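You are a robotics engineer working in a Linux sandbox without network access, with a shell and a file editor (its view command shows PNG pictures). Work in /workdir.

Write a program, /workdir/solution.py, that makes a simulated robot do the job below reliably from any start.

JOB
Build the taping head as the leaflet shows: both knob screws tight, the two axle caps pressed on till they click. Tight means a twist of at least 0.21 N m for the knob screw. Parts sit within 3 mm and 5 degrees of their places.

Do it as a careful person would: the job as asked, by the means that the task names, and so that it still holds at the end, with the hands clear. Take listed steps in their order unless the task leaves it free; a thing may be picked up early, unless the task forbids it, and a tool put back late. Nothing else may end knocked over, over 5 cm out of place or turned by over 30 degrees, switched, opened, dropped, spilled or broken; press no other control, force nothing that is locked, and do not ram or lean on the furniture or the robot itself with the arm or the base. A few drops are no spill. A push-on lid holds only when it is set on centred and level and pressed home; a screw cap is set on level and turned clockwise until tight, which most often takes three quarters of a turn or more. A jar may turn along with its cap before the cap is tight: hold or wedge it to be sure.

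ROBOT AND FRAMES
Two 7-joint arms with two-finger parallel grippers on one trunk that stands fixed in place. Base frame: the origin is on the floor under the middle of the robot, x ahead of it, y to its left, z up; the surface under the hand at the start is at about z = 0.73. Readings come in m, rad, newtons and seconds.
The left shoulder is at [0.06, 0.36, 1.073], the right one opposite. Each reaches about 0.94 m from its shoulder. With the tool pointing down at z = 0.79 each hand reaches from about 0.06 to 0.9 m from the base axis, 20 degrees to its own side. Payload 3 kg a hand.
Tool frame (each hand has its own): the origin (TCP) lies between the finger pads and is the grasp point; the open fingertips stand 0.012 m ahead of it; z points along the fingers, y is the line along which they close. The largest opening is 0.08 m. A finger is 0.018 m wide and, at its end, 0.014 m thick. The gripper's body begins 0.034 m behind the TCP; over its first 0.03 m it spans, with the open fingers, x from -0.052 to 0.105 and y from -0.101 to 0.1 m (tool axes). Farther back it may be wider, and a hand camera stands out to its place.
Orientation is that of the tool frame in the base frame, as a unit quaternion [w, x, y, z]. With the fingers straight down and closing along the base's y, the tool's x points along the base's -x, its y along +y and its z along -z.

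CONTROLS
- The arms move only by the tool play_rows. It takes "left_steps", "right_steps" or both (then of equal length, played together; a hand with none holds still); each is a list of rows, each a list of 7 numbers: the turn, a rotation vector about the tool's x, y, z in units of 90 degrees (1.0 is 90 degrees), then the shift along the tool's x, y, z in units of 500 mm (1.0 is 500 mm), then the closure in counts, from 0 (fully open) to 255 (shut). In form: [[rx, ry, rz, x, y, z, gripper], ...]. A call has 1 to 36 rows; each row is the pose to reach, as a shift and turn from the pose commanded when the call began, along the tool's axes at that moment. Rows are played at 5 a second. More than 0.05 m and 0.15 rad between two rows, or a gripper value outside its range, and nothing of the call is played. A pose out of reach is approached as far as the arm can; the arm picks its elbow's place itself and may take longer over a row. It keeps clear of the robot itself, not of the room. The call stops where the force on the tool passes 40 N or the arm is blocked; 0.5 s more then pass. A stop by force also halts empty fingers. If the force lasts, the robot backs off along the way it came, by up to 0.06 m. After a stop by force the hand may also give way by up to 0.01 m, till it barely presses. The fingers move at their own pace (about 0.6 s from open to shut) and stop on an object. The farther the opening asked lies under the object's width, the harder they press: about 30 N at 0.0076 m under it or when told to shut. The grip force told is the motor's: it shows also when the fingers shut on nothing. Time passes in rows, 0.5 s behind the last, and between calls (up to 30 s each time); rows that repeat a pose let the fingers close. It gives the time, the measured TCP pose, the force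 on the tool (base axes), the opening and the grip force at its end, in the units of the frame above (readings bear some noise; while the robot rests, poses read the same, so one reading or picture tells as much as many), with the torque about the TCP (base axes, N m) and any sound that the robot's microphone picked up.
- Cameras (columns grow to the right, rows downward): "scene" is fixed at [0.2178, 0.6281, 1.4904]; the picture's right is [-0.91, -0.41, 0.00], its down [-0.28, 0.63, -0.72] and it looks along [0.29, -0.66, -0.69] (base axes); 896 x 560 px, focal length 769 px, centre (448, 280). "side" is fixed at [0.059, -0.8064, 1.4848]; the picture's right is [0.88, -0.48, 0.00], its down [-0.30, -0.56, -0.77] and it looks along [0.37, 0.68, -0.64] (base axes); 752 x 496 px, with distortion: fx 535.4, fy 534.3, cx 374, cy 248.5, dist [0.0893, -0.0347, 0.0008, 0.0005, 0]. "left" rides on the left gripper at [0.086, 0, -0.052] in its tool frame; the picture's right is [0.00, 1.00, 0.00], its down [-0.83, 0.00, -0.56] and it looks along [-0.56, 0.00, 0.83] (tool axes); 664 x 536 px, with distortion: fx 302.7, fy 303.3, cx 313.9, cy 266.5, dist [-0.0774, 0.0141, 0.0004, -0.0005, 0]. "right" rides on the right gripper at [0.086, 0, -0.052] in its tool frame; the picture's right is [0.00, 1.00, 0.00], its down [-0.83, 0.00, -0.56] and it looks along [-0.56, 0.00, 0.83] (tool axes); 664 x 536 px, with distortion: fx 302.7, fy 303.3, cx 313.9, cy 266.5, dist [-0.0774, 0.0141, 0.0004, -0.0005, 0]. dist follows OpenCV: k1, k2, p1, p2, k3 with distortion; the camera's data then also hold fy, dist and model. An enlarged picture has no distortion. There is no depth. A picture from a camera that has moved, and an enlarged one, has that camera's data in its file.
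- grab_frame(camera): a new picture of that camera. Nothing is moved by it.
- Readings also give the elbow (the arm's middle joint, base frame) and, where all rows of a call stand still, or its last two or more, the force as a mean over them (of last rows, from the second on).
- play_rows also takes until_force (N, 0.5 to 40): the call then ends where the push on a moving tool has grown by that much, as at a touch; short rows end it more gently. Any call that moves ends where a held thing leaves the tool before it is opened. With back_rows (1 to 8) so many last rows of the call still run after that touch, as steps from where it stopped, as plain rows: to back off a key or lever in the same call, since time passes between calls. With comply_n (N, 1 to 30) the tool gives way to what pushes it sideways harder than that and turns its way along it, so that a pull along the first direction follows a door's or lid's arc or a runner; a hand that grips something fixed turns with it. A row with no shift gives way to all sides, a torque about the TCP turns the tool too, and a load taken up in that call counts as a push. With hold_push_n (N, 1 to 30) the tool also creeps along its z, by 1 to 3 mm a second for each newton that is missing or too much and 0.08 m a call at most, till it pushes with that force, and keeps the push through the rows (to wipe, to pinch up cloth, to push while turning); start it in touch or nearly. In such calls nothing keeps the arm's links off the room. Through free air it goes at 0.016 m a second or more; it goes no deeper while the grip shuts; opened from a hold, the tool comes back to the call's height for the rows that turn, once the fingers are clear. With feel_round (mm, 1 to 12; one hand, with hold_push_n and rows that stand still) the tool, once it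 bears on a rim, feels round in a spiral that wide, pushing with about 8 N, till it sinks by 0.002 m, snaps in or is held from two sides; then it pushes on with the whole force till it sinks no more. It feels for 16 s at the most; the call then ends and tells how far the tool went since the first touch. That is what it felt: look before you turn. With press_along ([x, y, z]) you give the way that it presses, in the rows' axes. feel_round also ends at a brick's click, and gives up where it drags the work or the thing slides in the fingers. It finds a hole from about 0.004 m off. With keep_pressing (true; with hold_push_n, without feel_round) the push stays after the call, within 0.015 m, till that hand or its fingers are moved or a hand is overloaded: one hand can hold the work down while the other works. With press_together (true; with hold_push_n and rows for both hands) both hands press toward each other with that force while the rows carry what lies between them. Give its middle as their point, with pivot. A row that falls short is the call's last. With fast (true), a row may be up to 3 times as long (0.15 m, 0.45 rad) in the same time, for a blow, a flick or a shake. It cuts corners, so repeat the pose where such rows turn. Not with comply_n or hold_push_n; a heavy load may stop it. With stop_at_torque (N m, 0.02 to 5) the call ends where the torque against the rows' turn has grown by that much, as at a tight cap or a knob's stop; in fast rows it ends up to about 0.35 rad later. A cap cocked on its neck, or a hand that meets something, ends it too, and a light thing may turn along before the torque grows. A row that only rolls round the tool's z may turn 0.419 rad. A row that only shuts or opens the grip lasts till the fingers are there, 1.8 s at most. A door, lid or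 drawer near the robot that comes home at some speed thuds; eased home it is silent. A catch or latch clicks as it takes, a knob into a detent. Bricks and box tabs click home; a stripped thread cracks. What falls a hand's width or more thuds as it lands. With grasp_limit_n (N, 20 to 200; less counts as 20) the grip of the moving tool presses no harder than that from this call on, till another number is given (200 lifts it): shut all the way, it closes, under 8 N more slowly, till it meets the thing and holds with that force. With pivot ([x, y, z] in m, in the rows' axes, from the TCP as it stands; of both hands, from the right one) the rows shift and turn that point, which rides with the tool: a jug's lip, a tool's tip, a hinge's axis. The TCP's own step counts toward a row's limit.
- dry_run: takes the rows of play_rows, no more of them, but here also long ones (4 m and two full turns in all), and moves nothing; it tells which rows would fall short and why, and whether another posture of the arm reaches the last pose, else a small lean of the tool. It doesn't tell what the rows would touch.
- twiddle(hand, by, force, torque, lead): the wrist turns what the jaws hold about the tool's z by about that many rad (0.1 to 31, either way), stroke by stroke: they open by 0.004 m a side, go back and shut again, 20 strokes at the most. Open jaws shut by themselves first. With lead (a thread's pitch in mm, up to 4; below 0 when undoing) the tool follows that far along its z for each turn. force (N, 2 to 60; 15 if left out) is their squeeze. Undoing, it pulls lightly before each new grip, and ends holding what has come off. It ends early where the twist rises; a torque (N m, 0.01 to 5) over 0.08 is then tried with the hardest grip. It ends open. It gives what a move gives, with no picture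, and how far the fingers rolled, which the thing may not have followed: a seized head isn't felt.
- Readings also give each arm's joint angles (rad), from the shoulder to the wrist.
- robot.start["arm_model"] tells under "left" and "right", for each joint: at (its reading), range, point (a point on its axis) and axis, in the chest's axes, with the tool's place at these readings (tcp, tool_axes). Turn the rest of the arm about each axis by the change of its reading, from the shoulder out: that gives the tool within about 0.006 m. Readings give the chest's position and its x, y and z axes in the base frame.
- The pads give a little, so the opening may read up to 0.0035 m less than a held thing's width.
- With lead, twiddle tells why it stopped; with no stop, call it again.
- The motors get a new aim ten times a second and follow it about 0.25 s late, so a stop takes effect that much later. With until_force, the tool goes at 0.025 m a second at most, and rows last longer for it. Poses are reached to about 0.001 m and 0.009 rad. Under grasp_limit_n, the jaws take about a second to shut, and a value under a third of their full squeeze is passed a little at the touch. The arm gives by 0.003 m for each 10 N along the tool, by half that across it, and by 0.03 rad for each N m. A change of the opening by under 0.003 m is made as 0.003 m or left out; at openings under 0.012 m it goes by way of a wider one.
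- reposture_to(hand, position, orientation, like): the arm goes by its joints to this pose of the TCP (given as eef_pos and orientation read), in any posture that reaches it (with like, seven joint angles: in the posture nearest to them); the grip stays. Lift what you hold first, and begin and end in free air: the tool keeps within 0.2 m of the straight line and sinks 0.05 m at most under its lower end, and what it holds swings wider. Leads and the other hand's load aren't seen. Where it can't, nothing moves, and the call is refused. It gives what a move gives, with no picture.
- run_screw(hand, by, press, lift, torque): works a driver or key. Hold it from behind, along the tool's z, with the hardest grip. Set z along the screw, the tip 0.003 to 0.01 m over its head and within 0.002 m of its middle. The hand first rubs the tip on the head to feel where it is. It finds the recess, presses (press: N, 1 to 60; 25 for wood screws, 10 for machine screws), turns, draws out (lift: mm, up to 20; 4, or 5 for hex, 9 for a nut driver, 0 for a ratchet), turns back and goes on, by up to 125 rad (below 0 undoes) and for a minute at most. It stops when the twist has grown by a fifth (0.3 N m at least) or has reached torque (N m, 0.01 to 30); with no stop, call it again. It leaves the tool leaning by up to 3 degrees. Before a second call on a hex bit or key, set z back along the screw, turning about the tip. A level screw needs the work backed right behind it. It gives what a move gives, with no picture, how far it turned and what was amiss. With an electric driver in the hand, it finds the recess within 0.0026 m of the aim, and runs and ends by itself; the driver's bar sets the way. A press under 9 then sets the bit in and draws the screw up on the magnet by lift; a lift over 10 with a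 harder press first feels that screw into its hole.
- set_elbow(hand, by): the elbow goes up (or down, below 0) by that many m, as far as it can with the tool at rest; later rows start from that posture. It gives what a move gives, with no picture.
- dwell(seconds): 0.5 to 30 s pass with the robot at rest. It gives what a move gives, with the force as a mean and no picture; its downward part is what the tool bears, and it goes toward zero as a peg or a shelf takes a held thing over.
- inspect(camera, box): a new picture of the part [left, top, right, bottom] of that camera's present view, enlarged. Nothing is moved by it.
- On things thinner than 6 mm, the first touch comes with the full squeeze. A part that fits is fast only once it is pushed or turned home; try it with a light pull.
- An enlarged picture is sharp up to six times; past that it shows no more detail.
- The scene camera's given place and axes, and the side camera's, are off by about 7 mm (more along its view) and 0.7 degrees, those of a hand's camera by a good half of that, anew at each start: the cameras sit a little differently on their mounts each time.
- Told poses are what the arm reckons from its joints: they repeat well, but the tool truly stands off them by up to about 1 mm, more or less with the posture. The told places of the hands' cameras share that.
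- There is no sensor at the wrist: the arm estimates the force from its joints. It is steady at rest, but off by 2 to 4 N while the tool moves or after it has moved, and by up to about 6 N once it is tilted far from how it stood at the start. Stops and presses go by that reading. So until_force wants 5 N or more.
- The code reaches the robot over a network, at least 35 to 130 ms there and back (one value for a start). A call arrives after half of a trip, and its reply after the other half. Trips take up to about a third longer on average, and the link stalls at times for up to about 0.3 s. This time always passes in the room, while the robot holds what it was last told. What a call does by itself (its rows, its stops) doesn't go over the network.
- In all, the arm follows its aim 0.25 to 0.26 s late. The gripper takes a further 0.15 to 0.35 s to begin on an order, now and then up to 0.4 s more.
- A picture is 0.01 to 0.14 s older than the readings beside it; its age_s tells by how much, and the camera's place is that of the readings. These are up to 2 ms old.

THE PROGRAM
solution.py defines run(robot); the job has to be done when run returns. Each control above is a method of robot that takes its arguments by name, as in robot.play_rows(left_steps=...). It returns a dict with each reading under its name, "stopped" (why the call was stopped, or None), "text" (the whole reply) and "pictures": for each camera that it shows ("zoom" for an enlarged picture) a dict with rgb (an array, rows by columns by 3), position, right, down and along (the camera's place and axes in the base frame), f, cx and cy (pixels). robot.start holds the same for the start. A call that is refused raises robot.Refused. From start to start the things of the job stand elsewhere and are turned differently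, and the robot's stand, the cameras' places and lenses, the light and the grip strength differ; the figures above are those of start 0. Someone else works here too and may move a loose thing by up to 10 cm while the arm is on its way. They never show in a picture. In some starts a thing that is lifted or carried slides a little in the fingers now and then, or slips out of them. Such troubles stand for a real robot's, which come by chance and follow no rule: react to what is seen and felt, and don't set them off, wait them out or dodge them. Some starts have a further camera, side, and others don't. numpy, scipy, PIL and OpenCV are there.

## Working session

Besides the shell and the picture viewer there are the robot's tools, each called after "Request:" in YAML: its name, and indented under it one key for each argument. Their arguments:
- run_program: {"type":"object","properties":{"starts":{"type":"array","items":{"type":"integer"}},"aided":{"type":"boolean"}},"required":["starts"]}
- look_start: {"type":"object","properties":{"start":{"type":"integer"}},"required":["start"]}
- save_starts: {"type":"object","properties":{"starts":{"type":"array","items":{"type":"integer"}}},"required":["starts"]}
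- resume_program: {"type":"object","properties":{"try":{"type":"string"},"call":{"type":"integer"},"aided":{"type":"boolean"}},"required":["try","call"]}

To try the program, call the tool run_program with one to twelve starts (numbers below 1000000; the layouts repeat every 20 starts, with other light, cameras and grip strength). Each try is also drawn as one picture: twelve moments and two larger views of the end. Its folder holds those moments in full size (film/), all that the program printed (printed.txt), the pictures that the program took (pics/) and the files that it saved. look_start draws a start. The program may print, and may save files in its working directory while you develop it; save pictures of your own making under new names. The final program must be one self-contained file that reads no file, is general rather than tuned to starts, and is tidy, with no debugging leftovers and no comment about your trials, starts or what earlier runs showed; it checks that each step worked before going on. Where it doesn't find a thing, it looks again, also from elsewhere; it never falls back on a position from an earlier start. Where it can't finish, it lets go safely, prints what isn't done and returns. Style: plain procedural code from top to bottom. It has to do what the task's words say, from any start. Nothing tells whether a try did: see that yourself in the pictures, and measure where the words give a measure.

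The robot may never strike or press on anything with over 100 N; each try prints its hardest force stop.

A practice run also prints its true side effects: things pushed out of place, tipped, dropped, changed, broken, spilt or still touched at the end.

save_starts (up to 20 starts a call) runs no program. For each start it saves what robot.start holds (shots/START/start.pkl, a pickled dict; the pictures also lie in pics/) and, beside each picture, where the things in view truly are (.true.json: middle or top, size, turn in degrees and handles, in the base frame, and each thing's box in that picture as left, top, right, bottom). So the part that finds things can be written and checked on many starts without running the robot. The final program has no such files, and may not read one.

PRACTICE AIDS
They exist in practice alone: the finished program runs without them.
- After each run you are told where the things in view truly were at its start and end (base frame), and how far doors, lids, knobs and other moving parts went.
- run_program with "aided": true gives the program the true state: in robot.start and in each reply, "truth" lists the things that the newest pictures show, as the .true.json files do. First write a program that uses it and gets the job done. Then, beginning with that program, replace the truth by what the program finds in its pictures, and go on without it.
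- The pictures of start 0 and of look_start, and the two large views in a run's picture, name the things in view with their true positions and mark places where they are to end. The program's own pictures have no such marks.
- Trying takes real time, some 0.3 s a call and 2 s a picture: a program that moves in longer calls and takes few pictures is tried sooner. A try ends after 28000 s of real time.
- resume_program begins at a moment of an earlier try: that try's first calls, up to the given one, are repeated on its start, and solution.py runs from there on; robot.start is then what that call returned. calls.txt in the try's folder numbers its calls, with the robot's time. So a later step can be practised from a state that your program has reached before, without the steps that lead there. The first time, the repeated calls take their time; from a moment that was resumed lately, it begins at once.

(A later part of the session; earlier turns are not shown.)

```bash
cd /workdir && cmp solution.py dev/sol_064.py && echo same; grep -c dwell runs/064_start*/calls.txt; cat runs/064_start328/printed.txt; tail -30 runs/064_start328/calls.txt; ls runs/064_start328
```

```text
same
runs/064_start312/calls.txt:2
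runs/064_start313/calls.txt:0
runs/064_start314/calls.txt:0
runs/064_start315/calls.txt:0
runs/064_start316/calls.txt:0
runs/064_start317/calls.txt:0
runs/064_start318/calls.txt:2
runs/064_start319/calls.txt:4
runs/064_start321/calls.txt:0
runs/064_start322/calls.txt:1
runs/064_start325/calls.txt:0
runs/064_start328/calls.txt:1
Stopped: no way was found to take the guide roller to its place.
Not fitted: guide roller, wiper roller, tape chute, spacer sleeve, spacer sleeve, cover plate, knob screw, knob screw, axle cap, axle cap
258 385.7 s play_rows
259 388.1 s play_rows
260 388.2 s inspect
261 388.5 s inspect
262 395.8 s dry_run
263 395.9 s dry_run
264 397.2 s play_rows
265 397.3 s dry_run
266 400.3 s play_rows
267 400.4 s grab_frame
268 400.6 s inspect
269 402.5 s play_rows
270 402.6 s inspect
271 403.6 s play_rows
272 406.2 s play_rows
273 407.2 s play_rows
274 410.6 s play_rows
275 410.8 s dry_run
276 410.9 s dry_run
277 413.1 s play_rows
278 413.1 s inspect
279 415.6 s play_rows
280 415.7 s inspect
281 417.1 s play_rows
282 418.7 s play_rows
283 419.7 s play_rows
284 422.3 s play_rows
285 422.4 s inspect
286 428.0 s dry_run
287 434.4 s play_rows
calls.txt
film
film.png
pics
printed.txt
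solution.py
```

View /workdir/runs/064_start328/film.png

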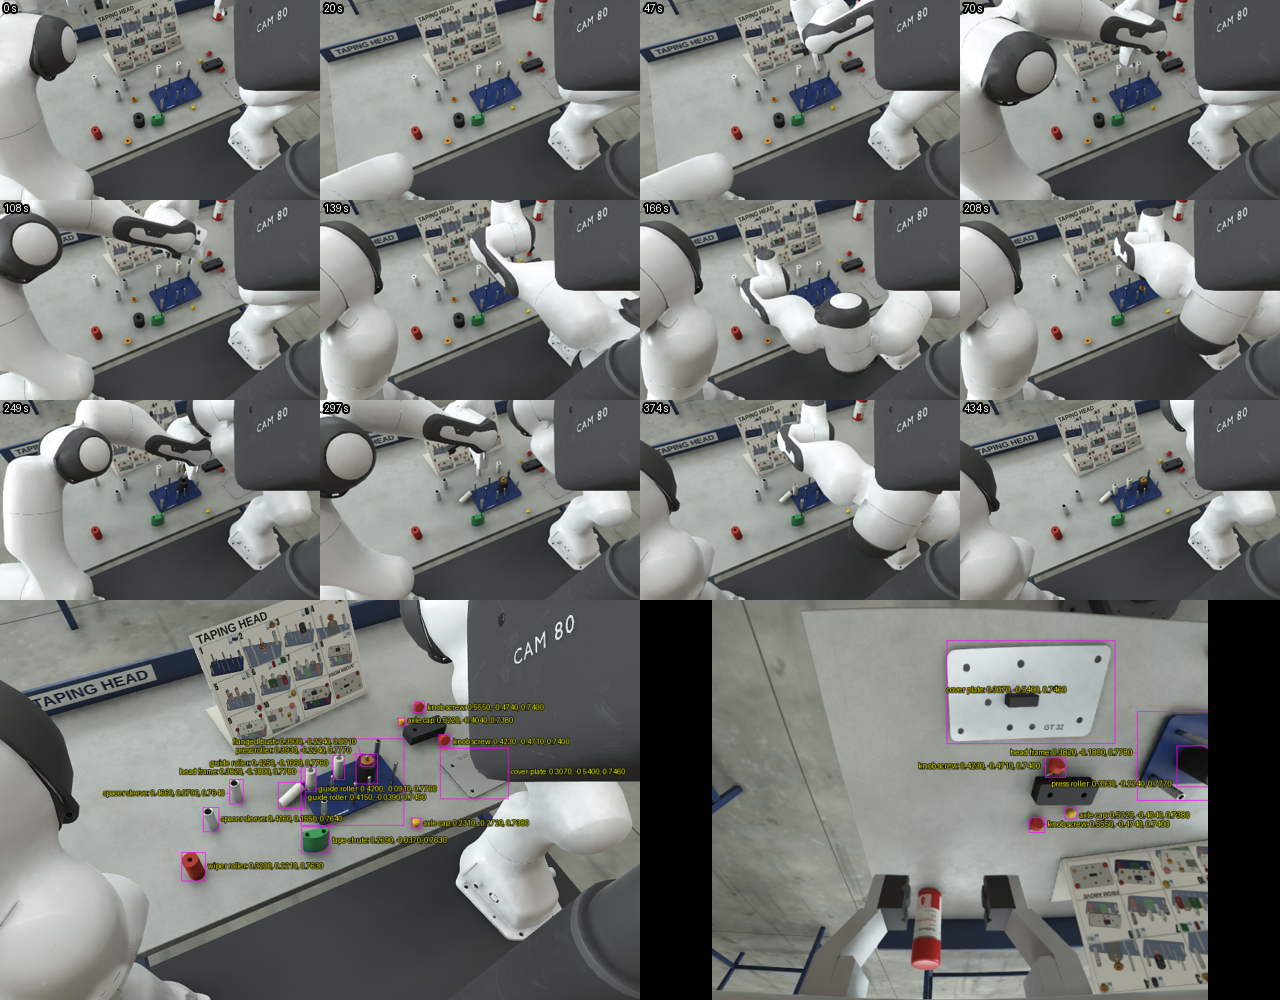

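```bash
cd /workdir && grep -n -B8 -A6 dwell runs/064_start328/calls.txt; ls runs/064_start328/pics | grep png | tail -40; ls runs/064_start328/film; grep -n "dwell" solution.py; wc -l solution.py; for s in 312 313 314 315 316 317 318 319 321 322 325; do echo "== $s"; cat runs/064_start$s/printed.txt; tail -1 runs/064_start$s/calls.txt; done
```

```text
180-180 270.5 s inspect
181-181 271.5 s play_rows
182-182 274.3 s play_rows
183-183 275.5 s play_rows
184-184 278.9 s play_rows
185-185 279.0 s dry_run
186-186 279.1 s dry_run
187-187 282.1 s play_rows
188:188 283.7 s dwell
189-189 284.9 s play_rows
190-190 286.3 s play_rows
191-191 286.4 s inspect
192-192 286.7 s inspect
193-193 286.9 s inspect
194-194 287.9 s dry_run
188_zoom.png
189_zoom.png
191_zoom.png
192_zoom.png
197_zoom.png
198_zoom.png
205_left.png
206_zoom.png
208_zoom.png
220_zoom.png
221_zoom.png
222_zoom.png
225_left.png
229_left.png
232_left.png
236_zoom.png
242_left.png
243_zoom.png
245_zoom.png
254_zoom.png
255_zoom.png
257_zoom.png
258_zoom.png
263_zoom.png
264_zoom.png
273_right.png
274_zoom.png
276_zoom.png
285_zoom.png
286_zoom.png
288_zoom.png
289_zoom.png
294_zoom.png
295_zoom.png
302_right.png
303_zoom.png
305_zoom.png
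313_zoom.png
315_zoom.png
321_zoom.png
00_0s.png
01_20s.png
02_47s.png
03_70s.png
04_108s.png
05_139s.png
06_166s.png
07_208s.png
08_249s.png
09_297s.png
10_374s.png
11_434s.png
920:        read_arms(robot.dwell(seconds=1))  # the jaws are still closing on nothing
1898 solution.py
== 312
766 1468.6 s play_rows
== 313
570 1093.6 s play_rows
== 314
655 1258.8 s play_rows
== 315
756 1255.2 s play_rows
== 316
591 1052.1 s play_rows
== 317
598 1137.7 s play_rows
== 318
623 1118.8 s play_rows
== 319
775 1355.4 s play_rows
== 321
588 1137.9 s play_rows
== 322
654 1171.4 s play_rows
== 325
610 1132.5 s play_rows
```

```bash
cd /workdir && grep -n "^def " solution.py | head -200; grep -n "no way was found" solution.py
```

```text
26:def pose(position=(0, 0, 0), rotation=np.eye(3)):
33:def turn(axes, angles):
37:def twist(x):
41:def untwist(T):
45:def inv(T):
49:def carry(T, points):
53:def raised(T, height):
57:def norm(a):
61:def unit(a):
65:def wrap(angle):
69:def heading(vector):
73:def lean(T):
78:def pointing(yaw, tilt=0.0):
90:def circle(radius, z, at=(0, 0), sides=32):
95:def rounded(length, width, radius, z, at=(0, 0), steps=4):
104:def edge_points(a, b, face_a, face_b, step):
113:def solid(rings, step=3.0):
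126:def lathe(profile, at=(0, 0), sides=32, step=3.0):
130:def slab(length, width, radius, bottom, top, at=(0, 0), step=4.0):
134:def bore(radius, z, at=(0, 0), facing=1):
141:def tube(radius, height, hole):
146:def skin(edges, planes):
156:def bounded(edges, planes, points):
162:def model(*pieces):
169:def joined(base, part, shift):
229:def hand_boxes(opening):
248:def things(kind):
252:def without(*left_out):
256:def head():
260:def is_covered():
265:def follow():
272:def skin_of(thing):
276:def middle(thing):
280:def tilt_of(T):
285:def upright(T):
295:def told_tool(picture):
300:def intrinsics(picture):
305:def make_view(hand, picture, opening):
315:def camera(view):
319:def project(view, points):
324:def zoom_box(hand, points, margin):
339:def look(robot, hand, points=None, margin=0.012):
357:def behind(points, eye, bodies, slack=0.3 * MM):
370:def covered(points, view, others):
389:def visible_edges(kind, T, view, others):
403:def find_edges(view, points, directions, reach):
430:def measure(T, edges, views, reach):
440:def support(kind, T, views, others=()):
450:def fit(kind, start, views, freedom, reach, others=(), axes=np.eye(3)):
476:def clearest(fits):
509:def resting(kind, tilt, position, yaw, spin=0, level=TABLE_Z):
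517:def leaning_plate(tilt, spin):
527:def colour_map(view, colour):
551:def plan_view(views, colour, height, area, others):
568:def disc(radius):
572:def template(outline, yaw):
582:def guesses(kind, rest, views, level, area, others, count):
605:def best_views(views, point, count=4):
611:def is_loose(thing):
625:def floors(others, area):
637:def block_holes():
644:def find(kind, views, others, area=TABLE_AREA, fallen=False):
670:def find_easel(views):
693:def calibrate(hand, frame, views):
728:def read_arms(reply):
740:def set_up(robot):
752:def mid_yaw(hand, position):
757:def yaw_of(hand, T):
763:def wrist(hand, T):
770:def distance_to(thing, points):
776:def forearm_room(hand, T):
784:def boxes_round(opening, kind, grip):
790:def boxes_of(hand):
796:def lowest(T, boxes):
801:def aloft(T, boxes, level=CLEAR_Z):
806:def obstacles(some):
817:def forearm_gap(hand, T):
827:def clearance(T, boxes, points, enough=0.02):
835:def between(A, B, step=0.03, angle=0.11):
842:def swing(hand, A, B):
859:def rows_for(hand, poses):
869:def in_reach(robot, hand, stops):
880:def off_by(hand, T):
886:def holds(hand):
892:def note_miss(hand, T):
898:def fell_short(reply):
902:def is_blocked(reply):
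906:def play(robot, hand, poses, rest=0, **options):
926:def move(robot, hand, T, rest=0):
931:def feel(robot, hand, T, force=10, rest=0):
936:def set_jaws(robot, hand, opening, **options):
941:def travel(robot, hand, target):
961:def hover(robot, hand, T):
972:def is_parked(hand):
976:def park(robot, hand):
982:def make_room(robot, hand):
1002:def opening_for(kind, grip):
1009:def grips_for(kind, T, askew=False):
1039:def room_cost(tool, boxes, points):
1046:def arm_cost(hand, tools):
1068:def rated(kind, poses, grip, points):
1086:def options(kind, starts, goals, others, straight=False):
1101:def unlike(choices):
1108:def visit(kind, T, grip):
1114:def aspects(thing):
1121:def choose(robot, candidates, goals, straight=False):
1143:def as_it_rests(thing):
1148:def free_spots():
1163:def free_places(thing, tilt):
1173:def stopovers(thing, tilt, goals):
1185:def stages(thing, goals):
1200:def is_on_frame(thing):
1204:def next_move(robot, kind, seat):
1238:def cost_to_take(thing, points):
1243:def blockers(thing):
1262:def measure_thing(view, thing, reach=4):
1282:def is_there(robot, hand, thing, reach=4):
1286:def measure_grip(robot, hand):
1304:def shows(view, thing):
1309:def gone(views, spot, least):
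1326:def survey(robot, yaw):
1338:def free_hand(point):
1344:def views_round(robot, hand, point, turns, points=None):
1358:def confirmed(robot, candidates, count, certain):
1376:def trace(robot, thing, views, area):
1390:def look_for(robot, lost):
1403:def set_cameras(robot):
1417:def missing():
1421:def take_stock(robot):
1447:def rise(robot, hand):
1456:def let_go(robot, hand):
1468:def grasp(robot, hand, thing, grip):
1483:def take(robot, hand, thing, grip):
1506:def best_seat(robot, hand, base, seats):
1521:def sight(robot, hand, seat, grip):
1531:def line_up(robot, hand, host, seat):
1560:def relative(places, host):
1564:def lower(robot, hand, goal, hole):
1580:def put(robot, hand, host, seats):
1598:def leave(robot, hand, place):
1608:def set_aside(robot, hand):
1621:def approach(robot, ways, opening, points):
1637:def rake(robot, thing):
1667:def steer_head(robot, ways, opening):
1688:def tip_frame(robot):
1705:def shift_head(robot, thing):
1739:def turn_in(robot, hand, angle, torques):
1759:def tighten(robot, hand):
1765:def click_on(robot, hand):
1770:def click_on_with_tips(robot, hand, cap):
1779:def has_snapped():
1785:def gap_over(robot, hand, thing, seat):
1800:def finish(robot, hand, thing, grip, seat, stop):
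1831:def fit_part(robot, kind, place, stop):
1859:def fetch_early(robot):
1875:def withdraw(robot, hand):
1885:def run(robot):
1235:    raise Trouble(f"no way was found to take the {NAMES[kind]} to its place")
```

```bash
cd /workdir && sed -n 995,1260p solution.py
```

```text
ROUND = set(HOLDS) - {"chute", "plate"}
# The tilts, and heights over the table, at which a fallen thing may be let go to settle nearer to upright.
TIPPED = {"cap": [(25, 0), (105, 0), (105, 8)], "screw": [(65.5, 0), (100, 0), (100, 8), (110, 4)],
          "lower bush": [(50, 0), (50, 6), (118.5, 0), (125, 8)], "upper bush": [(100, 12)]}
SPINS = np.array([pose(rotation=turn("z", a * DEG)) for a in range(0, 360, 10)])


def opening_for(kind, grip):
    """How far the jaws open to pass round a thing."""
    points = carry(inv(grip), MODELS[kind]["skin"])
    in_the_way = (np.abs(points[:, 0]) < 0.011) & (points[:, 2] < 0.0115)
    return 2 * np.abs(points[in_the_way, 1]).max() + JAW_PLAY


def grips_for(kind, T, askew=False):
    """Tool poses, in a thing's frame, by which it can be taken as it stands or lies."""
    point, floor = HOLDS[kind]
    depths, rocked = [0.006], np.eye(3)
    if upright(T) or kind == "plate":
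        T, yaw, level = np.eye(4), 0.0, floor * MM
        sides = {"chute": (0, 90, 180, 270), "plate": (0, 180)}.get(kind, (0,))
        turns = list(itertools.product(sides, (0, 10, -10, 20, -20, 30, -30, 45, -45)))
        depths += [0.015] * (point[2] > 40)
    else:
        inverted = lean(T) < 20 * DEG
        yaw = heading(T[:3, 1]) - np.pi / 2 if inverted else heading(T[:3, 2])
        level = max(TABLE_Z, carry(T, MODELS[kind]["skin"])[:, 2].min()) + 2 * MM
        turns = list(itertools.product((0, 180), (-50, -45, -35, -30, -25, -15, 0, 15, 25, 30, 35, 45, 50)))
        if askew and not inverted:
            turns += itertools.product([a for a in range(0, 360, 15) if a % 180], (0, -20, 20, 40))
        if kind == "chute" and not inverted:
            rocked = Rotation.from_rotvec(-wrap(4 * heading(T[2])) / 4 * T[:3, 2]).as_matrix()
        elif kind == "cap" and not inverted:
            point = (0, 0, 11)
        elif kind == "lower bush":
            point = (0, 0, 3)
        elif kind == "upper bush" and inverted:
            point, level = (0, 0, 6), level + 4.5 * MM
    tools = [pose(carry(T, np.array(point) * MM), rocked @ pointing(yaw + a * DEG, tilt * DEG)) @ pose([0, 0, -depth])
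             for a, tilt in turns for depth in depths if not tilt or depth == depths[0]]
    grips = [inv(T) @ aloft(tool, hand_boxes(FULL_OPENING)[[0, 3]], level) for tool in tools]
    return [grip for grip in grips if opening_for(kind, grip) < FULL_OPENING]


def room_cost(tool, boxes, points):
    """What it costs to have the hand here: nothing in the clear, endless where it would touch."""
    points = points[norm(points[:, :2] - carry(tool, [0, 0, -0.14])[:2]) < 0.13 + 0.15 * np.sin(lean(tool))]
    room = min(clearance(raised(tool, 0.004), boxes[:6], points), clearance(tool, boxes[6:], points))
    return 0.012 / room - 0.6 if room > 0.003 else np.inf


def arm_cost(hand, tools):
    """What each of these tool poses costs the arm: little when easy, endless when it is out of the question."""
    roll = np.abs(yaw_of(hand, tools) - mid_yaw(hand, tools[:, :3, 3]))
    strain = np.maximum(0, (roll / DEG - 90) / 60)
    lifted = tools.copy()
    lifted[:, 2, 3] = np.maximum(tools[:, 2, 3], CLEAR_Z + 0.03)
    for span in (norm(wrist(hand, T) - SHOULDER[hand]) for T in (tools, lifted)):
        folded = np.interp(span, (0.11, 0.2, 0.24, 0.3), (1.11, 1.0, 0.35, 0))
        strain = np.max([strain, folded, (span - 0.62) / 0.085], axis=0)
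    strain = np.maximum(strain, 1.1 - forearm_room(hand, tools) / 0.025)
    crowding = np.maximum(0, 0.38 - norm(tools[:, :2, 3] - SHOULDER[OTHER[hand]][:2])) / 0.06
    nearest = np.min([distance_to(thing, wrist(hand, tools)) for thing in without(ARMS[hand]["held"])], axis=0)
    crowding += np.maximum(0, 0.06 + 0.08 * np.sin(lean(tools)) - nearest) / 0.05
    misses = np.zeros(len(tools))
    for T in (T for whose, T in MISSES if whose == hand):
        apart = [norm(tools[:, :2, 3] - T[:2, 3]) / 0.03, norm(tools[:, :3, 2] - T[:3, 2]) / 0.2,
                 norm(tools[:, :3, 1] - T[:3, 1]) / 0.7]
        misses += np.exp(-np.square(apart).sum(0))
    cost = 2 * strain ** 2 + crowding ** 2 + 0.1 * roll + (lean(tools) / (30 * DEG)) ** 2 + 3 * misses
    return np.where((strain < 1.1) & (misses < 1.7), cost, np.inf)


def rated(kind, poses, grip, points):
    """For each hand, the poses of a thing at which this grip keeps off the points, the cheapest first."""
    poses = np.array(poses)
    if kind in ROUND and lean(poses[0]) < 20 * DEG:
        poses = (poses[:, None] @ SPINS).reshape(-1, 4, 4)
    boxes, tools = hand_boxes(opening_for(kind, grip)), poses @ grip
    shallow = norm(grip[:3, 3] - np.array(HOLDS[kind][0]) * MM) > 0.014
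    by_the_ends = abs(grip[2, 1]) if kind in ROUND else abs(grip[0, 1]) * upright(poses[0])
    flaw = 0.7 * shallow + 6 * by_the_ends
    costs = np.array([arm_cost(hand, tools) + flaw for hand in HANDS])
    costs[:, (tools[:, 2, 2] > -np.cos(67 * DEG)) | (lowest(tools, boxes[:6]) < TABLE_Z + MM)
          | (lowest(tools, boxes[6:]) < TABLE_Z + 0.006)] = np.inf
    for i in np.nonzero(costs.min(0) < np.inf)[0]:
        costs[:, i] += room_cost(tools[i], boxes, points)
    return {hand: [(cost[i], poses[i]) for i in np.argsort(cost) if cost[i] < np.inf]
            for hand, cost in zip(HANDS, costs)}


def options(kind, starts, goals, others, straight=False):
    """Ways to take a thing from a start to a goal, as (hand, grip, rated starts, rated goals)."""
    ways, points = [], obstacles(others)
    for grip in grips_for(kind, starts[0], askew=abs(tilt_of(goals[0]) - tilt_of(starts[0])) < 10):
        if straight and lean(grip) > DEG:
            continue
        if len(starts) > len(goals) and not any(rated(kind, goals, grip, points).values()):
            continue
        takes = rated(kind, starts, grip, points)
        if any(takes.values()):
            puts = rated(kind, goals, grip, points)
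            ways += [(hand, grip, takes[hand], puts[hand]) for hand in HANDS if takes[hand] and puts[hand]]
    return ways


def unlike(choices):
    """The choices that differ clearly from the first."""
    first = choices[0][1]
    return [(cost, T) for cost, T in choices
            if norm(T[:3, 3] - first[:3, 3]) > 0.02 or norm(untwist(inv(first) @ T)[3:]) > 25 * DEG]


def visit(kind, T, grip):
    """The tool's way down to a thing at T and up again with it."""
    over = aloft(T @ grip, boxes_round(opening_for(kind, grip), kind, grip))
    return [over, T @ grip, over]


def aspects(thing):
    """A thing's pose, and the other way to read it if it lies and both its ends are alike."""
    T, height = thing["T"], MODELS[thing["kind"]]["height"]
    flip = pose(height * UP, turn("x" if thing["kind"] in ROUND else "y", np.pi))
    return [T] if upright(T) or height < 0.05 else [T, T @ flip]


def choose(robot, candidates, goals, straight=False):
    """The easiest way within reach to take one of the things to a goal: thing, hand and tool pose."""
    ways = [(thing, *way) for thing in candidates if goals for T in aspects(thing)
            for way in options(thing["kind"], [T], goals, without(thing), straight)]
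    for _ in range(60):
        ways = [way for way in ways if way[3] and way[4]]
        if not ways:
            break
        ways.sort(key=lambda w: w[3][0][0] + w[4][0][0] + 0.3 * is_parked(w[1]))
        thing, hand, grip, takes, puts = ways[0]
        make_room(robot, hand)
        fetch, bring = (visit(thing["kind"], choices[0][1], grip) for choices in (takes, puts))
        if not in_reach(robot, hand, fetch):
            takes[:] = unlike(takes)
        elif not in_reach(robot, hand, fetch + bring):
            puts[:] = unlike(puts)
        else:
            thing["T"] = takes[0][1]
            return thing, hand, thing["T"] @ grip
    return None


def as_it_rests(thing):
    """The tilt, of those at which its kind rests on the table, that is nearest to the thing's own."""
    return min((rest[0] for rest in RESTS[thing["kind"]]), key=lambda tilt: abs(tilt - tilt_of(thing["T"])))


def free_spots():
    """Roomy spots on the table, some for each hand and some for both."""
    grid = np.array(list(itertools.product(*(np.arange(a, b, 0.02) for a, b in TABLE["area"].T))))
    room = cKDTree(obstacles(THINGS)[::3, :2]).query(grid)[0]
    grid, room = grid[room > 0.045], room[room > 0.045]
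    awkward = [np.maximum(0, np.abs(norm(grid - SHOULDER[hand][:2]) - 0.52) - 0.08) for hand in HANDS]
    spots = []
    for effort in (*awkward, np.maximum(*awkward)):
        wanted = len(spots) + 3
        for spot in grid[np.argsort(effort - np.minimum(room, 0.2))]:
            if len(spots) < wanted and all(norm(spot - other) > 0.08 for other in spots):
                spots.append(spot)
    return spots


def free_places(thing, tilt):
    """Poses in which a thing may be put down on the table with this tilt."""
    kind = thing["kind"]
    spin = -heading(-thing["T"][2]) / DEG if kind == "chute" and tilt else 0
    yaws = [0] if kind in ROUND and abs(tilt - 90) > 70 else range(0, 360, 30)
    points = obstacles(without(thing))
    poses = [resting(kind, tilt, spot, yaw * DEG, spin) for spot in free_spots() for yaw in yaws]
    return [T for T in poses if clearance(T, MODELS[kind]["box"], points) > 0.015]


def stopovers(thing, tilt, goals):
    """Free places from which a thing is easily taken on to a goal."""
    places = free_places(thing, tilt)
    ways = options(thing["kind"], places, goals, without(thing)) if places and goals else []
    if not ways:
        return []
    totals, poses = map(np.array, zip(*((cost + puts[0][0], T) for _, _, takes, puts in ways for cost, T in takes)))
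    alike = slice(2 if thing["kind"] in ROUND else 0, 4)
    easy = poses[totals < totals.min() + 1.5][:, :, alike]
    return [place for place in places if np.abs(easy - place[:, alike]).max((1, 2)).min() < 1e-6]


def stages(thing, goals):
    """Places that bring a part nearer to its goal, the best first, each with the thing that they lie on."""
    kind, tilt = thing["kind"], as_it_rests(thing)
    stands = block_holes() if kind == "screw" else stopovers(thing, 0, goals)
    yield stands, things("block")[0] if kind == "screw" else None
    if upright(thing["T"]):
        return
    yield stopovers(thing, tilt, stands), None
    for lesser, height in TIPPED.get(kind, ()):
        if lesser < tilt - 10:
            tipped = [raised(T, height * MM) for T in free_places(thing, lesser)]
            yield tipped, None
            yield stopovers(thing, tilt, tipped[::2]), None


def is_on_frame(thing):
    return (np.abs(carry(inv(head()["T"]), middle(thing))[:2]) < [0.125, 0.075]).all()


def next_move(robot, kind, seat):
    """What to do next to get a part of this kind on its seat.

    That is the move itself where it can be made. Else the part is stood up or
    taken to a better place first, or freed from the head or from a neighbour.
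    One that has fallen into the frame comes first, before others shut it in.
    Gives thing, hand, tool pose, the goals and the thing that they lie on.
    """
    goals = [head()["T"] @ seat]
    strays = [thing for thing in things(kind) if is_on_frame(thing) and not is_covered()]
    parts = sorted(strays or things(kind), key=lambda thing: tilt_of(thing["T"]))
    plan = choose(robot, [thing for thing in parts if kind != "screw" or upright(thing["T"])], goals, kind == "screw")
    if plan:
        return *plan, goals, head()
    for thing in parts:
        for places, host in stages(thing, goals):
            plan = choose(robot, [thing], places)
            if plan:
                return *plan, places, host
    if strays and tip_frame(robot):
        look_for(robot, strays)
        return next_move(robot, kind, seat)
    for thing in parts:
        for blocker in blockers(thing):
            places = free_places(blocker, as_it_rests(blocker))
            places = [T for T in places if norm(T[:2, 3] - thing["T"][:2, 3]) > 0.14]
            plan = choose(robot, [blocker], places)
            if plan:
                return *plan, places, None
    if any(free(robot, thing) for free in (rake, shift_head) for thing in parts):
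        return next_move(robot, kind, seat)
    raise Trouble(f"no way was found to take the {NAMES[kind]} to its place")


def cost_to_take(thing, points):
    takes = (rated(thing["kind"], [thing["T"]], grip, points) for grip in grips_for(thing["kind"], thing["T"], True))
    return min((choices[0][0] for by_hand in takes for choices in by_hand.values() if choices), default=np.inf)


def blockers(thing):
    """The loose neighbours of a thing, first those without which it could be taken."""
    def distance(neighbour):
        return norm(skin_of(neighbour)[:, :2] - middle(thing)[:2]).min()

    near = [other for other in without(thing) if other["kind"] in HOLDS and distance(other) < 0.11
            and not (other["kind"] == "screw" and upright(other["T"]))]
    return sorted(near, key=lambda other: (cost_to_take(thing, obstacles(without(thing, other))), distance(other)))


# --------------------------------------------------------------- searching

KIT = {"block": 1, "plate": 1, "press": 1, "wiper": 1, "chute": 1, "sleeve": 2, "guide": 3,
       "upper bush": 1, "lower bush": 1, "screw": 2, "cap": 2}
LOOKOUTS = [(0.44, 0.40), (0.66, 0.38), (0.66, 0.12), (0.42, 0.10)]
LOOKOUT_Z = TABLE_Z + 0.295
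SURVEY_YAWS = (0, -50 * DEG, 40 * DEG)
```

```bash
cd /workdir && sed -n 1445,1505p solution.py; sed -n 1596,1738p solution.py; sed -n 1828,1898p solution.py
```

```text
# ---------------------------------------------------------------- handling

def rise(robot, hand):
    """Lifts the hand straight up; an arm too folded or too stretched for that takes it up at a slant."""
    start = ARMS[hand]["tool"]
    top = aloft(start, boxes_of(hand))
    if fell_short(play(robot, hand, between(start, top, 0.012), rest=3)) and off_by(hand, top) > 0.01:
        out = (start[:3, 3] - SHOULDER[hand]) * [1, 1, 0]
        move(robot, hand, pose(0.05 * np.sign(0.5 - norm(out)) * unit(out)) @ top, rest=3)


def let_go(robot, hand):
    """Opens the jaws and lifts the hand clear."""
    arm = ARMS[hand]
    opening = arm["opening"]
    if arm["held"]:
        opening = max(opening, opening_for(arm["held"]["kind"], arm["grip"]))
    arm["held"] = None
    if set_jaws(robot, hand, opening)["stopped"]:  # a jolt halts the jaws
        set_jaws(robot, hand, opening)
    rise(robot, hand)


def grasp(robot, hand, thing, grip):
    """Lowers the open jaws round a thing and shuts them. Tells whether they hold it."""
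    arm = ARMS[hand]
    move(robot, hand, aloft(thing["T"] @ grip, boxes_of(hand), skin_of(thing)[:, 2].max() + 0.006), rest=1)
    feel(robot, hand, thing["T"] @ grip, rest=1)
    if off_by(hand, thing["T"] @ grip) > 0.003:
        return False
    grip = inv(thing["T"]) @ arm["tool"]
    set_jaws(robot, hand, 0)
    centre = carry(inv(grip), np.array(HOLDS[thing["kind"]][0]) * MM)
    arm["held"], arm["grip"] = thing, grip @ pose([0, centre[1], 0])
    excess = arm["opening"] + JAW_PLAY - opening_for(thing["kind"], arm["grip"])
    return holds(hand) and excess < 0.007 and (excess > -0.007 or not upright(thing["T"]))


def take(robot, hand, thing, grip):
    """Takes a thing by the planned grip and lifts it. Tells whether it is in the hand."""
    tool = thing["T"] @ grip
    set_jaws(robot, hand, opening_for(thing["kind"], grip))
    if not hover(robot, hand, tool):
        return False
    lost = gone([look(robot, hand)], middle(thing), 0.25)
    if not lost and is_there(robot, hand, thing):
        over = aloft(thing["T"] @ grip, boxes_of(hand), skin_of(thing)[:, 2].max() + 0.01)
        stopped = move(robot, hand, over, rest=3)["stopped"]
        view = look(robot, hand, skin_of(thing))
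        in_place = measure_thing(view, thing, 2) or not shows(view, thing)
        if in_place and not stopped and grasp(robot, hand, thing, grip):
            rise(robot, hand)
            if holds(hand):
                return True
        let_go(robot, hand)
    look_for(robot, lost or [thing])
    if thing.get("sure") and not lost:
        MISSES.append((hand, tool))
    return False




def leave(robot, hand, place):
    """Lets the held thing go at its place, or after it has slipped out, and sees where it is."""
    thing = ARMS[hand]["held"]
    let_go(robot, hand)
    if place is not None:
        thing["T"] = place
    if place is None or abs(tilt_of(place) - as_it_rests(thing)) > 3 or not is_there(robot, hand, thing, 8):
        look_for(robot, [thing])


def set_aside(robot, hand):
    """Puts down what the hand holds, wherever there is room; if the arm can get nowhere, right where it is."""
    thing, place = ARMS[hand]["held"], None
    for block in things("block") if thing["kind"] == "screw" else []:
        place = put(robot, hand, block, relative(block_holes(), block))
    for tilt, *_ in sorted(RESTS[thing["kind"]], key=lambda rest: abs(rest[0] - tilt_of(thing["T"]))):
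        if place is None and holds(hand):
            place = put(robot, hand, None, free_places(thing, tilt))
    if place is None and holds(hand):
        feel(robot, hand, raised(ARMS[hand]["tool"], TABLE_Z - skin_of(thing)[:, 2].min()))
    leave(robot, hand, place)


def approach(robot, ways, opening, points):
    """Brings a hand to over the start of the easiest of these ways of the tool. Gives hand and way, or None."""
    boxes = hand_boxes(opening)
    rooms = [max(room_cost(tool, boxes, points) for tool in way) for way in ways]
    choices = [(room + arm_cost(hand, way).max(), hand, way) for room, way in zip(rooms, ways) for hand in HANDS
               if room < np.inf and lowest(way, boxes).min() > TABLE_Z + MM]
    for _, hand, way in sorted(choices, key=lambda choice: choice[0])[:12]:
        make_room(robot, hand)
        set_jaws(robot, hand, opening)
        above = raised(way[0], 0.02)
        if in_reach(robot, hand, [above, way[0], way[len(way) // 2], way[-1]]) and hover(robot, hand, way[0]):
            move(robot, hand, above, rest=2)
            return hand, way
    return None


def rake(robot, thing):
    """Draws a part that lies where it cannot be taken toward free room, with the shut fingertips on its back.

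    Tells whether that could be tried.
    """
    if thing.get("strokes") == 6 or (thing["kind"] == "screw" and upright(thing["T"])):
        return False
    thing["strokes"] = thing.get("strokes", 0) + 1
    body, easel = skin_of(thing), things("easel")[0]
    easel["T"] = easel["T"] @ pose([0, 0, np.clip(carry(inv(easel["T"]), body)[:, 2].min(), -0.015, 0)])
    points = np.vstack([skin_of(other) for other in without(thing)])
    back, nearest = body[body[:, 2] > body[:, 2].max() - 0.002].mean(0), cKDTree(points)
    tools = [pose(back, pointing(yaw * DEG, -side * tilt * DEG)) @ pose([-side * 0.009, 0, -0.012])
             for side, yaw, tilt in itertools.product((1, -1), range(0, 360, 20), (10, 20, 30, 40))]
    for away in sorted(circle(1, 0, sides=12), key=lambda way: -nearest.query(body + 0.02 * way)[0].min())[:4]:
        stroke = np.array([pose(share * (0.036 * away - 0.008 * UP)) for share in (0, 0.5, 1)])
        plan = approach(robot, [stroke @ tool for tool in tools if tool[:3, 2] @ away < 0.02], 0, points)
        if plan:
            hand, way = plan
            touch = feel(robot, hand, raised(way[0], -0.011), 6)
            if touch["stopped"] and not is_blocked(touch):
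                tool = ARMS[hand]["tool"]
                play(robot, hand, between(tool, pose(0.036 * away) @ tool, 0.002), hold_push_n=8,
                     press_along=(-UP @ tool[:3, :3]).tolist())
            rise(robot, hand)
            look_for(robot, [thing])
            return True
    return False


def steer_head(robot, ways, opening):
    """Takes hold of the head, leads it along the easiest of these ways of the tool, and sees where it is then."""
    plan = approach(robot, ways, opening, obstacles(without(head())))
    if not plan:
        return
    hand, way = plan
    if not feel(robot, hand, way[0], rest=1)["stopped"]:
        set_jaws(robot, hand, 0)
        play(robot, hand, list(way), rest=2)
        set_jaws(robot, hand, opening)
        head()["T"] = way[-1] @ inv(way[0]) @ head()["T"]
    rise(robot, hand)
    if not is_there(robot, hand, head(), 8):
        look_for(robot, [head()])


# The ways to tip the frame: the bearing of the edge that stays down, how far out it lies, the pin to hold, the angle.
TIPS = [(90, 63, CHUTE_PINS[1], 27), (270, 63, GUIDE_PINS[1], 27),
        (180, 113, PRESS_PIN, 30), (0, 113, GUIDE_PINS[2], 30)] * 2


def tip_frame(robot):
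    """Tips the frame by a pin, over each edge in turn, so that a part that has fallen in slides off the deck.

    Tells whether that could be tried.
    """
    if not things("head") or is_covered() or any(map(holds, HANDS)) or head().get("tips") == len(TIPS):
        return False
    head()["tips"] = head().get("tips", 0) + 1
    bearing, out, pin, most = TIPS[head()["tips"] - 1]
    edge = head()["T"] @ pose(rotation=turn("z", bearing * DEG)) @ pose([out * MM, 0, 0.002])
    angles = [*range(0, most, 3), *[most] * 8, *range(most - 3, -1, -3)]
    arc = np.array([edge @ pose(rotation=turn("y", a * DEG)) @ inv(edge) for a in angles])
    holds_on_pin = [pose(np.array([*pin, PIN_TOP - 1]) * MM, pointing((bearing + flip) * DEG)) for flip in (0, 180)]
    steer_head(robot, [arc @ head()["T"] @ hold for hold in holds_on_pin], 0.02)
    return True


def shift_head(robot, thing):
    """Lifts the head, once a screw holds its plate, a little away from a part that it shuts in.

    Tells whether that could be tried; it is done once at the most.
    """
    if len(things("screw")) == KIT["screw"] or head().get("shifted"):
        return False
    neighbours, beyond = obstacles(without(head())), obstacles(without(head(), thing))
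    shifts = [shift for shift in circle(0.028, 0, sides=12)
              if clearance(pose(shift) @ head()["T"], MODELS["head"]["box"], neighbours) > 0.005]
    costs = [cost_to_take(thing, np.vstack([beyond, skin_of(head()) + shift])) for shift in shifts]
    if min(costs, default=np.inf) == np.inf:
        return False
    head()["shifted"] = True
    hop = [(0, 0), (0, 4), (0, 8), (0.3, 8), (0.7, 8), (1, 8), (1, 6), (1, 3), (1, 0)]
    track = np.array([pose(share * shifts[np.argmin(costs)] + height * MM * UP) for share, height in hop])
    holds_on_handle = [pose(np.array([*HANDLE, PLATE_TOP + 20]) * MM, pointing(yaw * DEG)) for yaw in (0, 180)]
    steer_head(robot, [track @ head()["T"] @ hold for hold in holds_on_handle], 0.03)
    return True


# ----------------------------------------------------------------- the job

# The leaflet's steps: the part, its seat on the frame, and how far over that the hand stops.
STEPS = [("lower bush", (*PRESS_PIN, 12.7), 42), ("press", (*PRESS_PIN, 17.7), 1),
         ("upper bush", (*PRESS_PIN, 61.7), 3), *[("guide", (*pin, 12.7), 1) for pin in GUIDE_PINS],
         ("wiper", (*WIPER_PIN, 12.7), 1), ("chute", (-2, -46, 12.3), 1),
         *[("sleeve", (*post, 12.5), 1) for post in POSTS], ("plate", (0, 0, 80.3), 0.5),
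         *[("screw", (*post, 73.4), 5) for post in POSTS],
         *[("cap", (*pin, 86), 4) for pin in (PRESS_PIN, WIPER_PIN)]]
TORQUE, LEAST_TORQUE, PITCH = 0.34, 0.28, 1.25
KNOB_LEVEL = 0.1055  # of the tool over the frame's base, with the pads full on the knob of a tight screw


    raise Trouble(f"the {NAMES[kind]} does not go home")


def fit_part(robot, kind, place, stop):
    """One step of the leaflet."""
    seat = pose(np.array(place) * MM)
    for _ in range(24):
        thing, hand, tool, goals, host = next_move(robot, kind, raised(seat, stop * MM))
        grip, seats = inv(thing["T"]) @ tool, relative(goals, host)
        if kind == "plate" and host and not sight(robot, hand, seat, grip):
            continue
        if not take(robot, hand, thing, grip):
            continue
        SOUNDS.clear()
        place = put(robot, hand, host, seats)
        over_seat = host is head() and norm((inv(head()["T"] @ seat) @ thing["T"])[:2, 3]) < 0.01
        if place is None and holds(hand):
            set_aside(robot, hand)
        elif not over_seat:
            leave(robot, hand, place)
        elif finish(robot, hand, thing, grip, seat, stop * MM):
            MODELS["head"] = joined(MODELS["head"], MODELS[kind], seat[:3, 3])
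            THINGS[:] = without(thing)
            for other in THINGS:
                other["sure"] = False
            return
        else:
            look_for(robot, [thing])
    raise Trouble(f"the {NAMES[kind]} could not be fitted")


def fetch_early(robot):
    """Moves away the small parts that would be shut in once the head has been built up."""
    built = MODELS["frame"]
    for kind, place, _ in STEPS:
        built = joined(built, MODELS[kind], np.array(place) * MM)
    with_margin = carry(head()["T"], built["skin"] * [1.06, 1.11, 1])
    points = np.vstack([with_margin, obstacles(things("easel") + things("block"))])
    for thing in things("cap") + things("screw"):
        if not (thing["kind"] == "screw" and upright(thing["T"])) and cost_to_take(thing, points) > 4:
            plan = choose(robot, [thing], free_places(thing, as_it_rests(thing)))
            if plan and take(robot, plan[1], thing, inv(thing["T"]) @ plan[2]):
                set_aside(robot, plan[1])
            elif not plan and is_on_frame(thing) and tip_frame(robot):
                look_for(robot, [thing])


def withdraw(robot, hand):
    """Gets the hand empty and out of the way."""
    try:
        if holds(hand):
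            set_aside(robot, hand)
        park(robot, hand)
    except (Trouble, robot.Refused) as trouble:
        print(f"The {hand} hand is not clear: {trouble}")


def run(robot):
    set_up(robot)
    done = 0
    try:
        take_stock(robot)
        for step in STEPS:
            fetch_early(robot)
            fit_part(robot, *step)
            done += 1
    except (Trouble, robot.Refused) as trouble:
        print(f"Stopped: {trouble}.")
        print("Not fitted:", ", ".join(NAMES[kind] for kind, _, _ in STEPS[done:]))
    for hand in HANDS:
        withdraw(robot, hand)
```

View /workdir/runs/064_start328/pics/321_zoom.png

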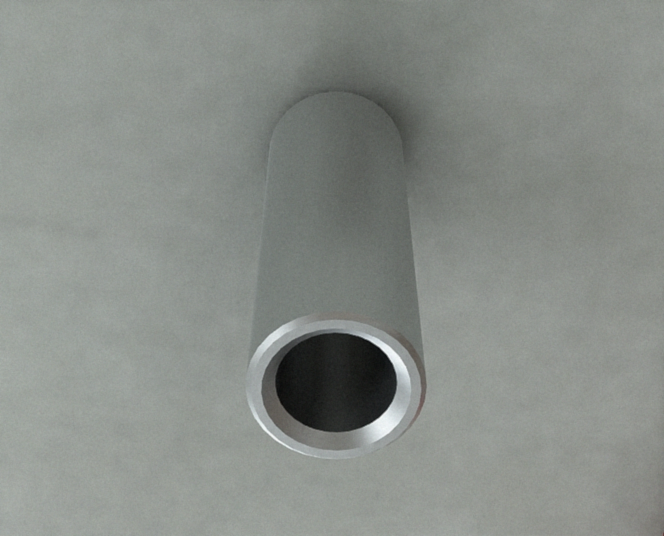

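View /workdir/runs/064_start328/film/11_434s.png

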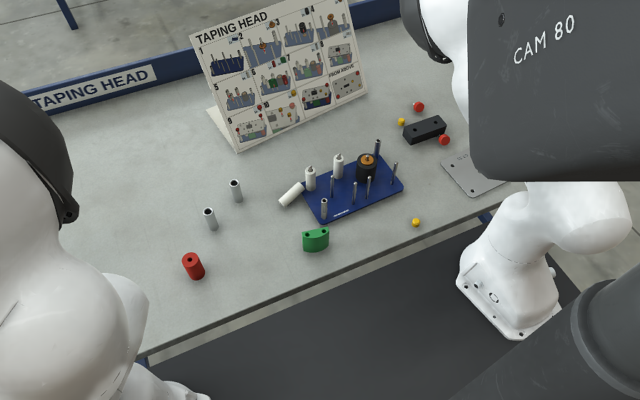

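```bash
cd /workdir; ls -t dev | head -40; ls src; sed -n 172,292p solution.py
```

```text
src_064
sol_064.py
core.py
probe.py
src_061
t81.py
t80.py
w.py
src_056
sol_056.py
src_053
t74.py
t73.py
sol_053.py
tw.py
t72.py
src_049
sol_049.py
core_048.py
t71.py
layouts.pkl
t70.py
src_046
t66.py
v.png
t65.py
t64.py
t63.py
b.txt
a.txt
rb.txt
ra.txt
t62.py
t61.py
t60.py
h.py
t59.py
t58.py
e72.py
src_042
10_base.py
20_vision.py
25_find.py
30_motion.py
40_plan.py
50_search.py
60_handle.py
70_job.py
    planes = [np.c_[p[:, :3], p[:, 3] + p[:, :3] @ shift] for p in part["planes"]]
    foot = part["skin"][part["skin"][:, 2] < MM] + shift
    skirt = [foot - depth * UP for depth in np.arange(0.012, shift[2] - 0.01, 0.012)]
    return bounded(np.vstack([base["edges"], edges]), base["planes"] + planes,
                   np.vstack([base["skin"], part["skin"] + shift, *skirt]))


GUIDE_PINS = [(-88, 42), (-12, 44), (-56, -6)]
CHUTE_PINS = [(-20, -46), (16, -46)]
PRESS_PIN = (44, 10)
WIPER_PIN = (92, -38)
PINS = GUIDE_PINS + CHUTE_PINS + [PRESS_PIN, WIPER_PIN]
POSTS = [(-98, -48), (98, 48)]
BLOCK_HOLES = [(-32, 0), (32, 0)]
HANDLE = (-10, -2)
DECK, POST_TOP, PIN_TOP, PLATE_TOP, BLOCK_TOP = 12, 79.5, 95, 85, 30
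SHANK = 12
CHUTE_OUTLINE = [(-29, -9), (29, -9)] + [(x, 12 - 9.6 * (x / 29) ** 2) for x in np.linspace(29, -29, 9)]

MODELS = {
    "frame": model(slab(230, 130, 12, 4, DECK),
                   *[lathe([(4, DECK), (4, PIN_TOP - 1.6), (2.4, PIN_TOP)], p, 16, 6) for p in PINS],
                   *[lathe([(7, DECK), (7, POST_TOP)], p, 24, 6) for p in POSTS]),
    "plate": model(slab(230, 130, 12, 0, 5), slab(44, 16, 3, 5, 30, HANDLE, 3),
                   *[bore(4.9, 5, p) for p in PINS + POSTS]),
    "block": model(slab(108, 44, 4, 0, BLOCK_TOP), *[bore(4.7, BLOCK_TOP - 1, p) for p in BLOCK_HOLES]),
    "easel": model(slab(293, 412, 1, -12, 0, step=8)),
    "guide": model(*tube(12, 66, 4.4)),
    "wiper": model(*tube(17, 66, 4.4)),
    "press": model(*tube(24, 57, 8.4)),
    "sleeve": model(*tube(11, 68, 7.45)),
    "lower bush": model(lathe([(14.2, 0), (15, 0.8), (15, 4.2), (14.2, 5)]),
                        lathe([(7.9, 5), (7.9, 17.2), (7.1, 18)]), bore(4.4, 16.8), bore(4.4, 1.2, facing=-1)),
    "upper bush": model(lathe([(14.2, 13), (15, 13.8), (15, 17.2), (14.2, 18)]),
                        lathe([(7.1, 0), (7.9, 0.8), (7.9, 13)]), bore(4.4, 16.8), bore(4.4, 1.2, facing=-1)),
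    "chute": model(solid([np.c_[CHUTE_OUTLINE, np.full(11, z)] for z in (0, 66)]),
                   *[bore(4.45, z, (x, 0), f) for x in (-18, 18) for z, f in ((64.7, 1), (1.3, -1))]),
    "screw": model(lathe([(3.6, 0), (3.6, SHANK)], sides=16, step=2), lathe([(8, SHANK), (8, 21.5)], step=2),
                   lathe([(12.3, 21.5), (13.8, 23), (13.8, 33.5), (12.3, 35)], step=2)),
    "cap": model(lathe([(9, 0), (9, 13), (6, 16)], step=2), bore(4.3, 1, facing=-1)),
}

NAMES = {"head": "head frame", "plate": "cover plate", "block": "screw block", "guide": "guide roller",
         "wiper": "wiper roller", "press": "press roller", "sleeve": "spacer sleeve", "chute": "tape chute",
         "lower bush": "lower flanged bush", "upper bush": "upper flanged bush", "screw": "knob screw",
         "cap": "axle cap", "easel": "leaflet"}

# Boxes that enclose the hand, in its tool frame: low corner, high corner.
HAND_BOXES = [((-21, -102, -128), (21, 102, -34)),
              ((-53, -18, -82), (-21, 18, -42)),
              ((73, -16, -84), (108, 16, -47)),
              ((21, -8, -100), (80, 8, -64)),
              ((-46, -46, -160), (46, 46, -95)),
              ((-56, -56, -290), (56, 56, -150))]
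FINGER_BOXES = [((-9, 0, -10), (9, 15, 12)), ((-10, 3, -18), (10, 21, -10)), ((-11, 8, -34), (11, 27, -18))]


def hand_boxes(opening):
    """Low and high corners of the six finger boxes and of the hand's other boxes."""
    finger = np.array(FINGER_BOXES) * MM + [0, opening / 2, 0]
    return np.concatenate([finger, np.sort(finger * [1, -1, 1], axis=1), np.array(HAND_BOXES) * MM])


# ------------------------------------------------------------------- state

ARMS = {}      # per hand: tool pose, opening, camera mount, what it holds and how
THINGS = []    # per thing: kind and pose; a fitted part becomes a piece of the head
SOUNDS = []    # what the microphone has picked up
MISSES = []    # hands and tool poses at which the arm has fallen short or a grasp has failed
TABLE = {}     # the area of the table that things may be put down on


class Trouble(Exception):
    """The job cannot go on."""


def things(kind):
    return [thing for thing in THINGS if thing["kind"] == kind]


def without(*left_out):
    return [thing for thing in THINGS if not any(thing is other for other in left_out)]


def head():
    return things("head")[0]


def is_covered():
    """Whether the plate, whose handle stands over the pins, is on the head."""
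    return bool(MODELS["head"]["height"] > (PIN_TOP + 10) * MM)


def follow():
    """Lets held things follow the hand."""
    for arm in ARMS.values():
        if arm["held"]:
            arm["held"]["T"] = arm["tool"] @ inv(arm["grip"])


def skin_of(thing):
    return carry(thing["T"], MODELS[thing["kind"]]["skin"])


def middle(thing):
    return carry(thing["T"], MODELS[thing["kind"]]["middle"])


def tilt_of(T):
    """Degrees by which a thing is tipped from standing upright."""
    return np.arccos(np.clip(T[2, 2], -1, 1)) / DEG


def upright(T):
    return tilt_of(T) < 20


# ---------------------------------------------------------------- pictures

CAMERA_ON_TOOL = pose([0.0864, 0, -0.0528], turn("YZ", [-34.216 * DEG, np.pi / 2]))
BURNT = 250  # a channel that is brighter than this may be overexposed
```

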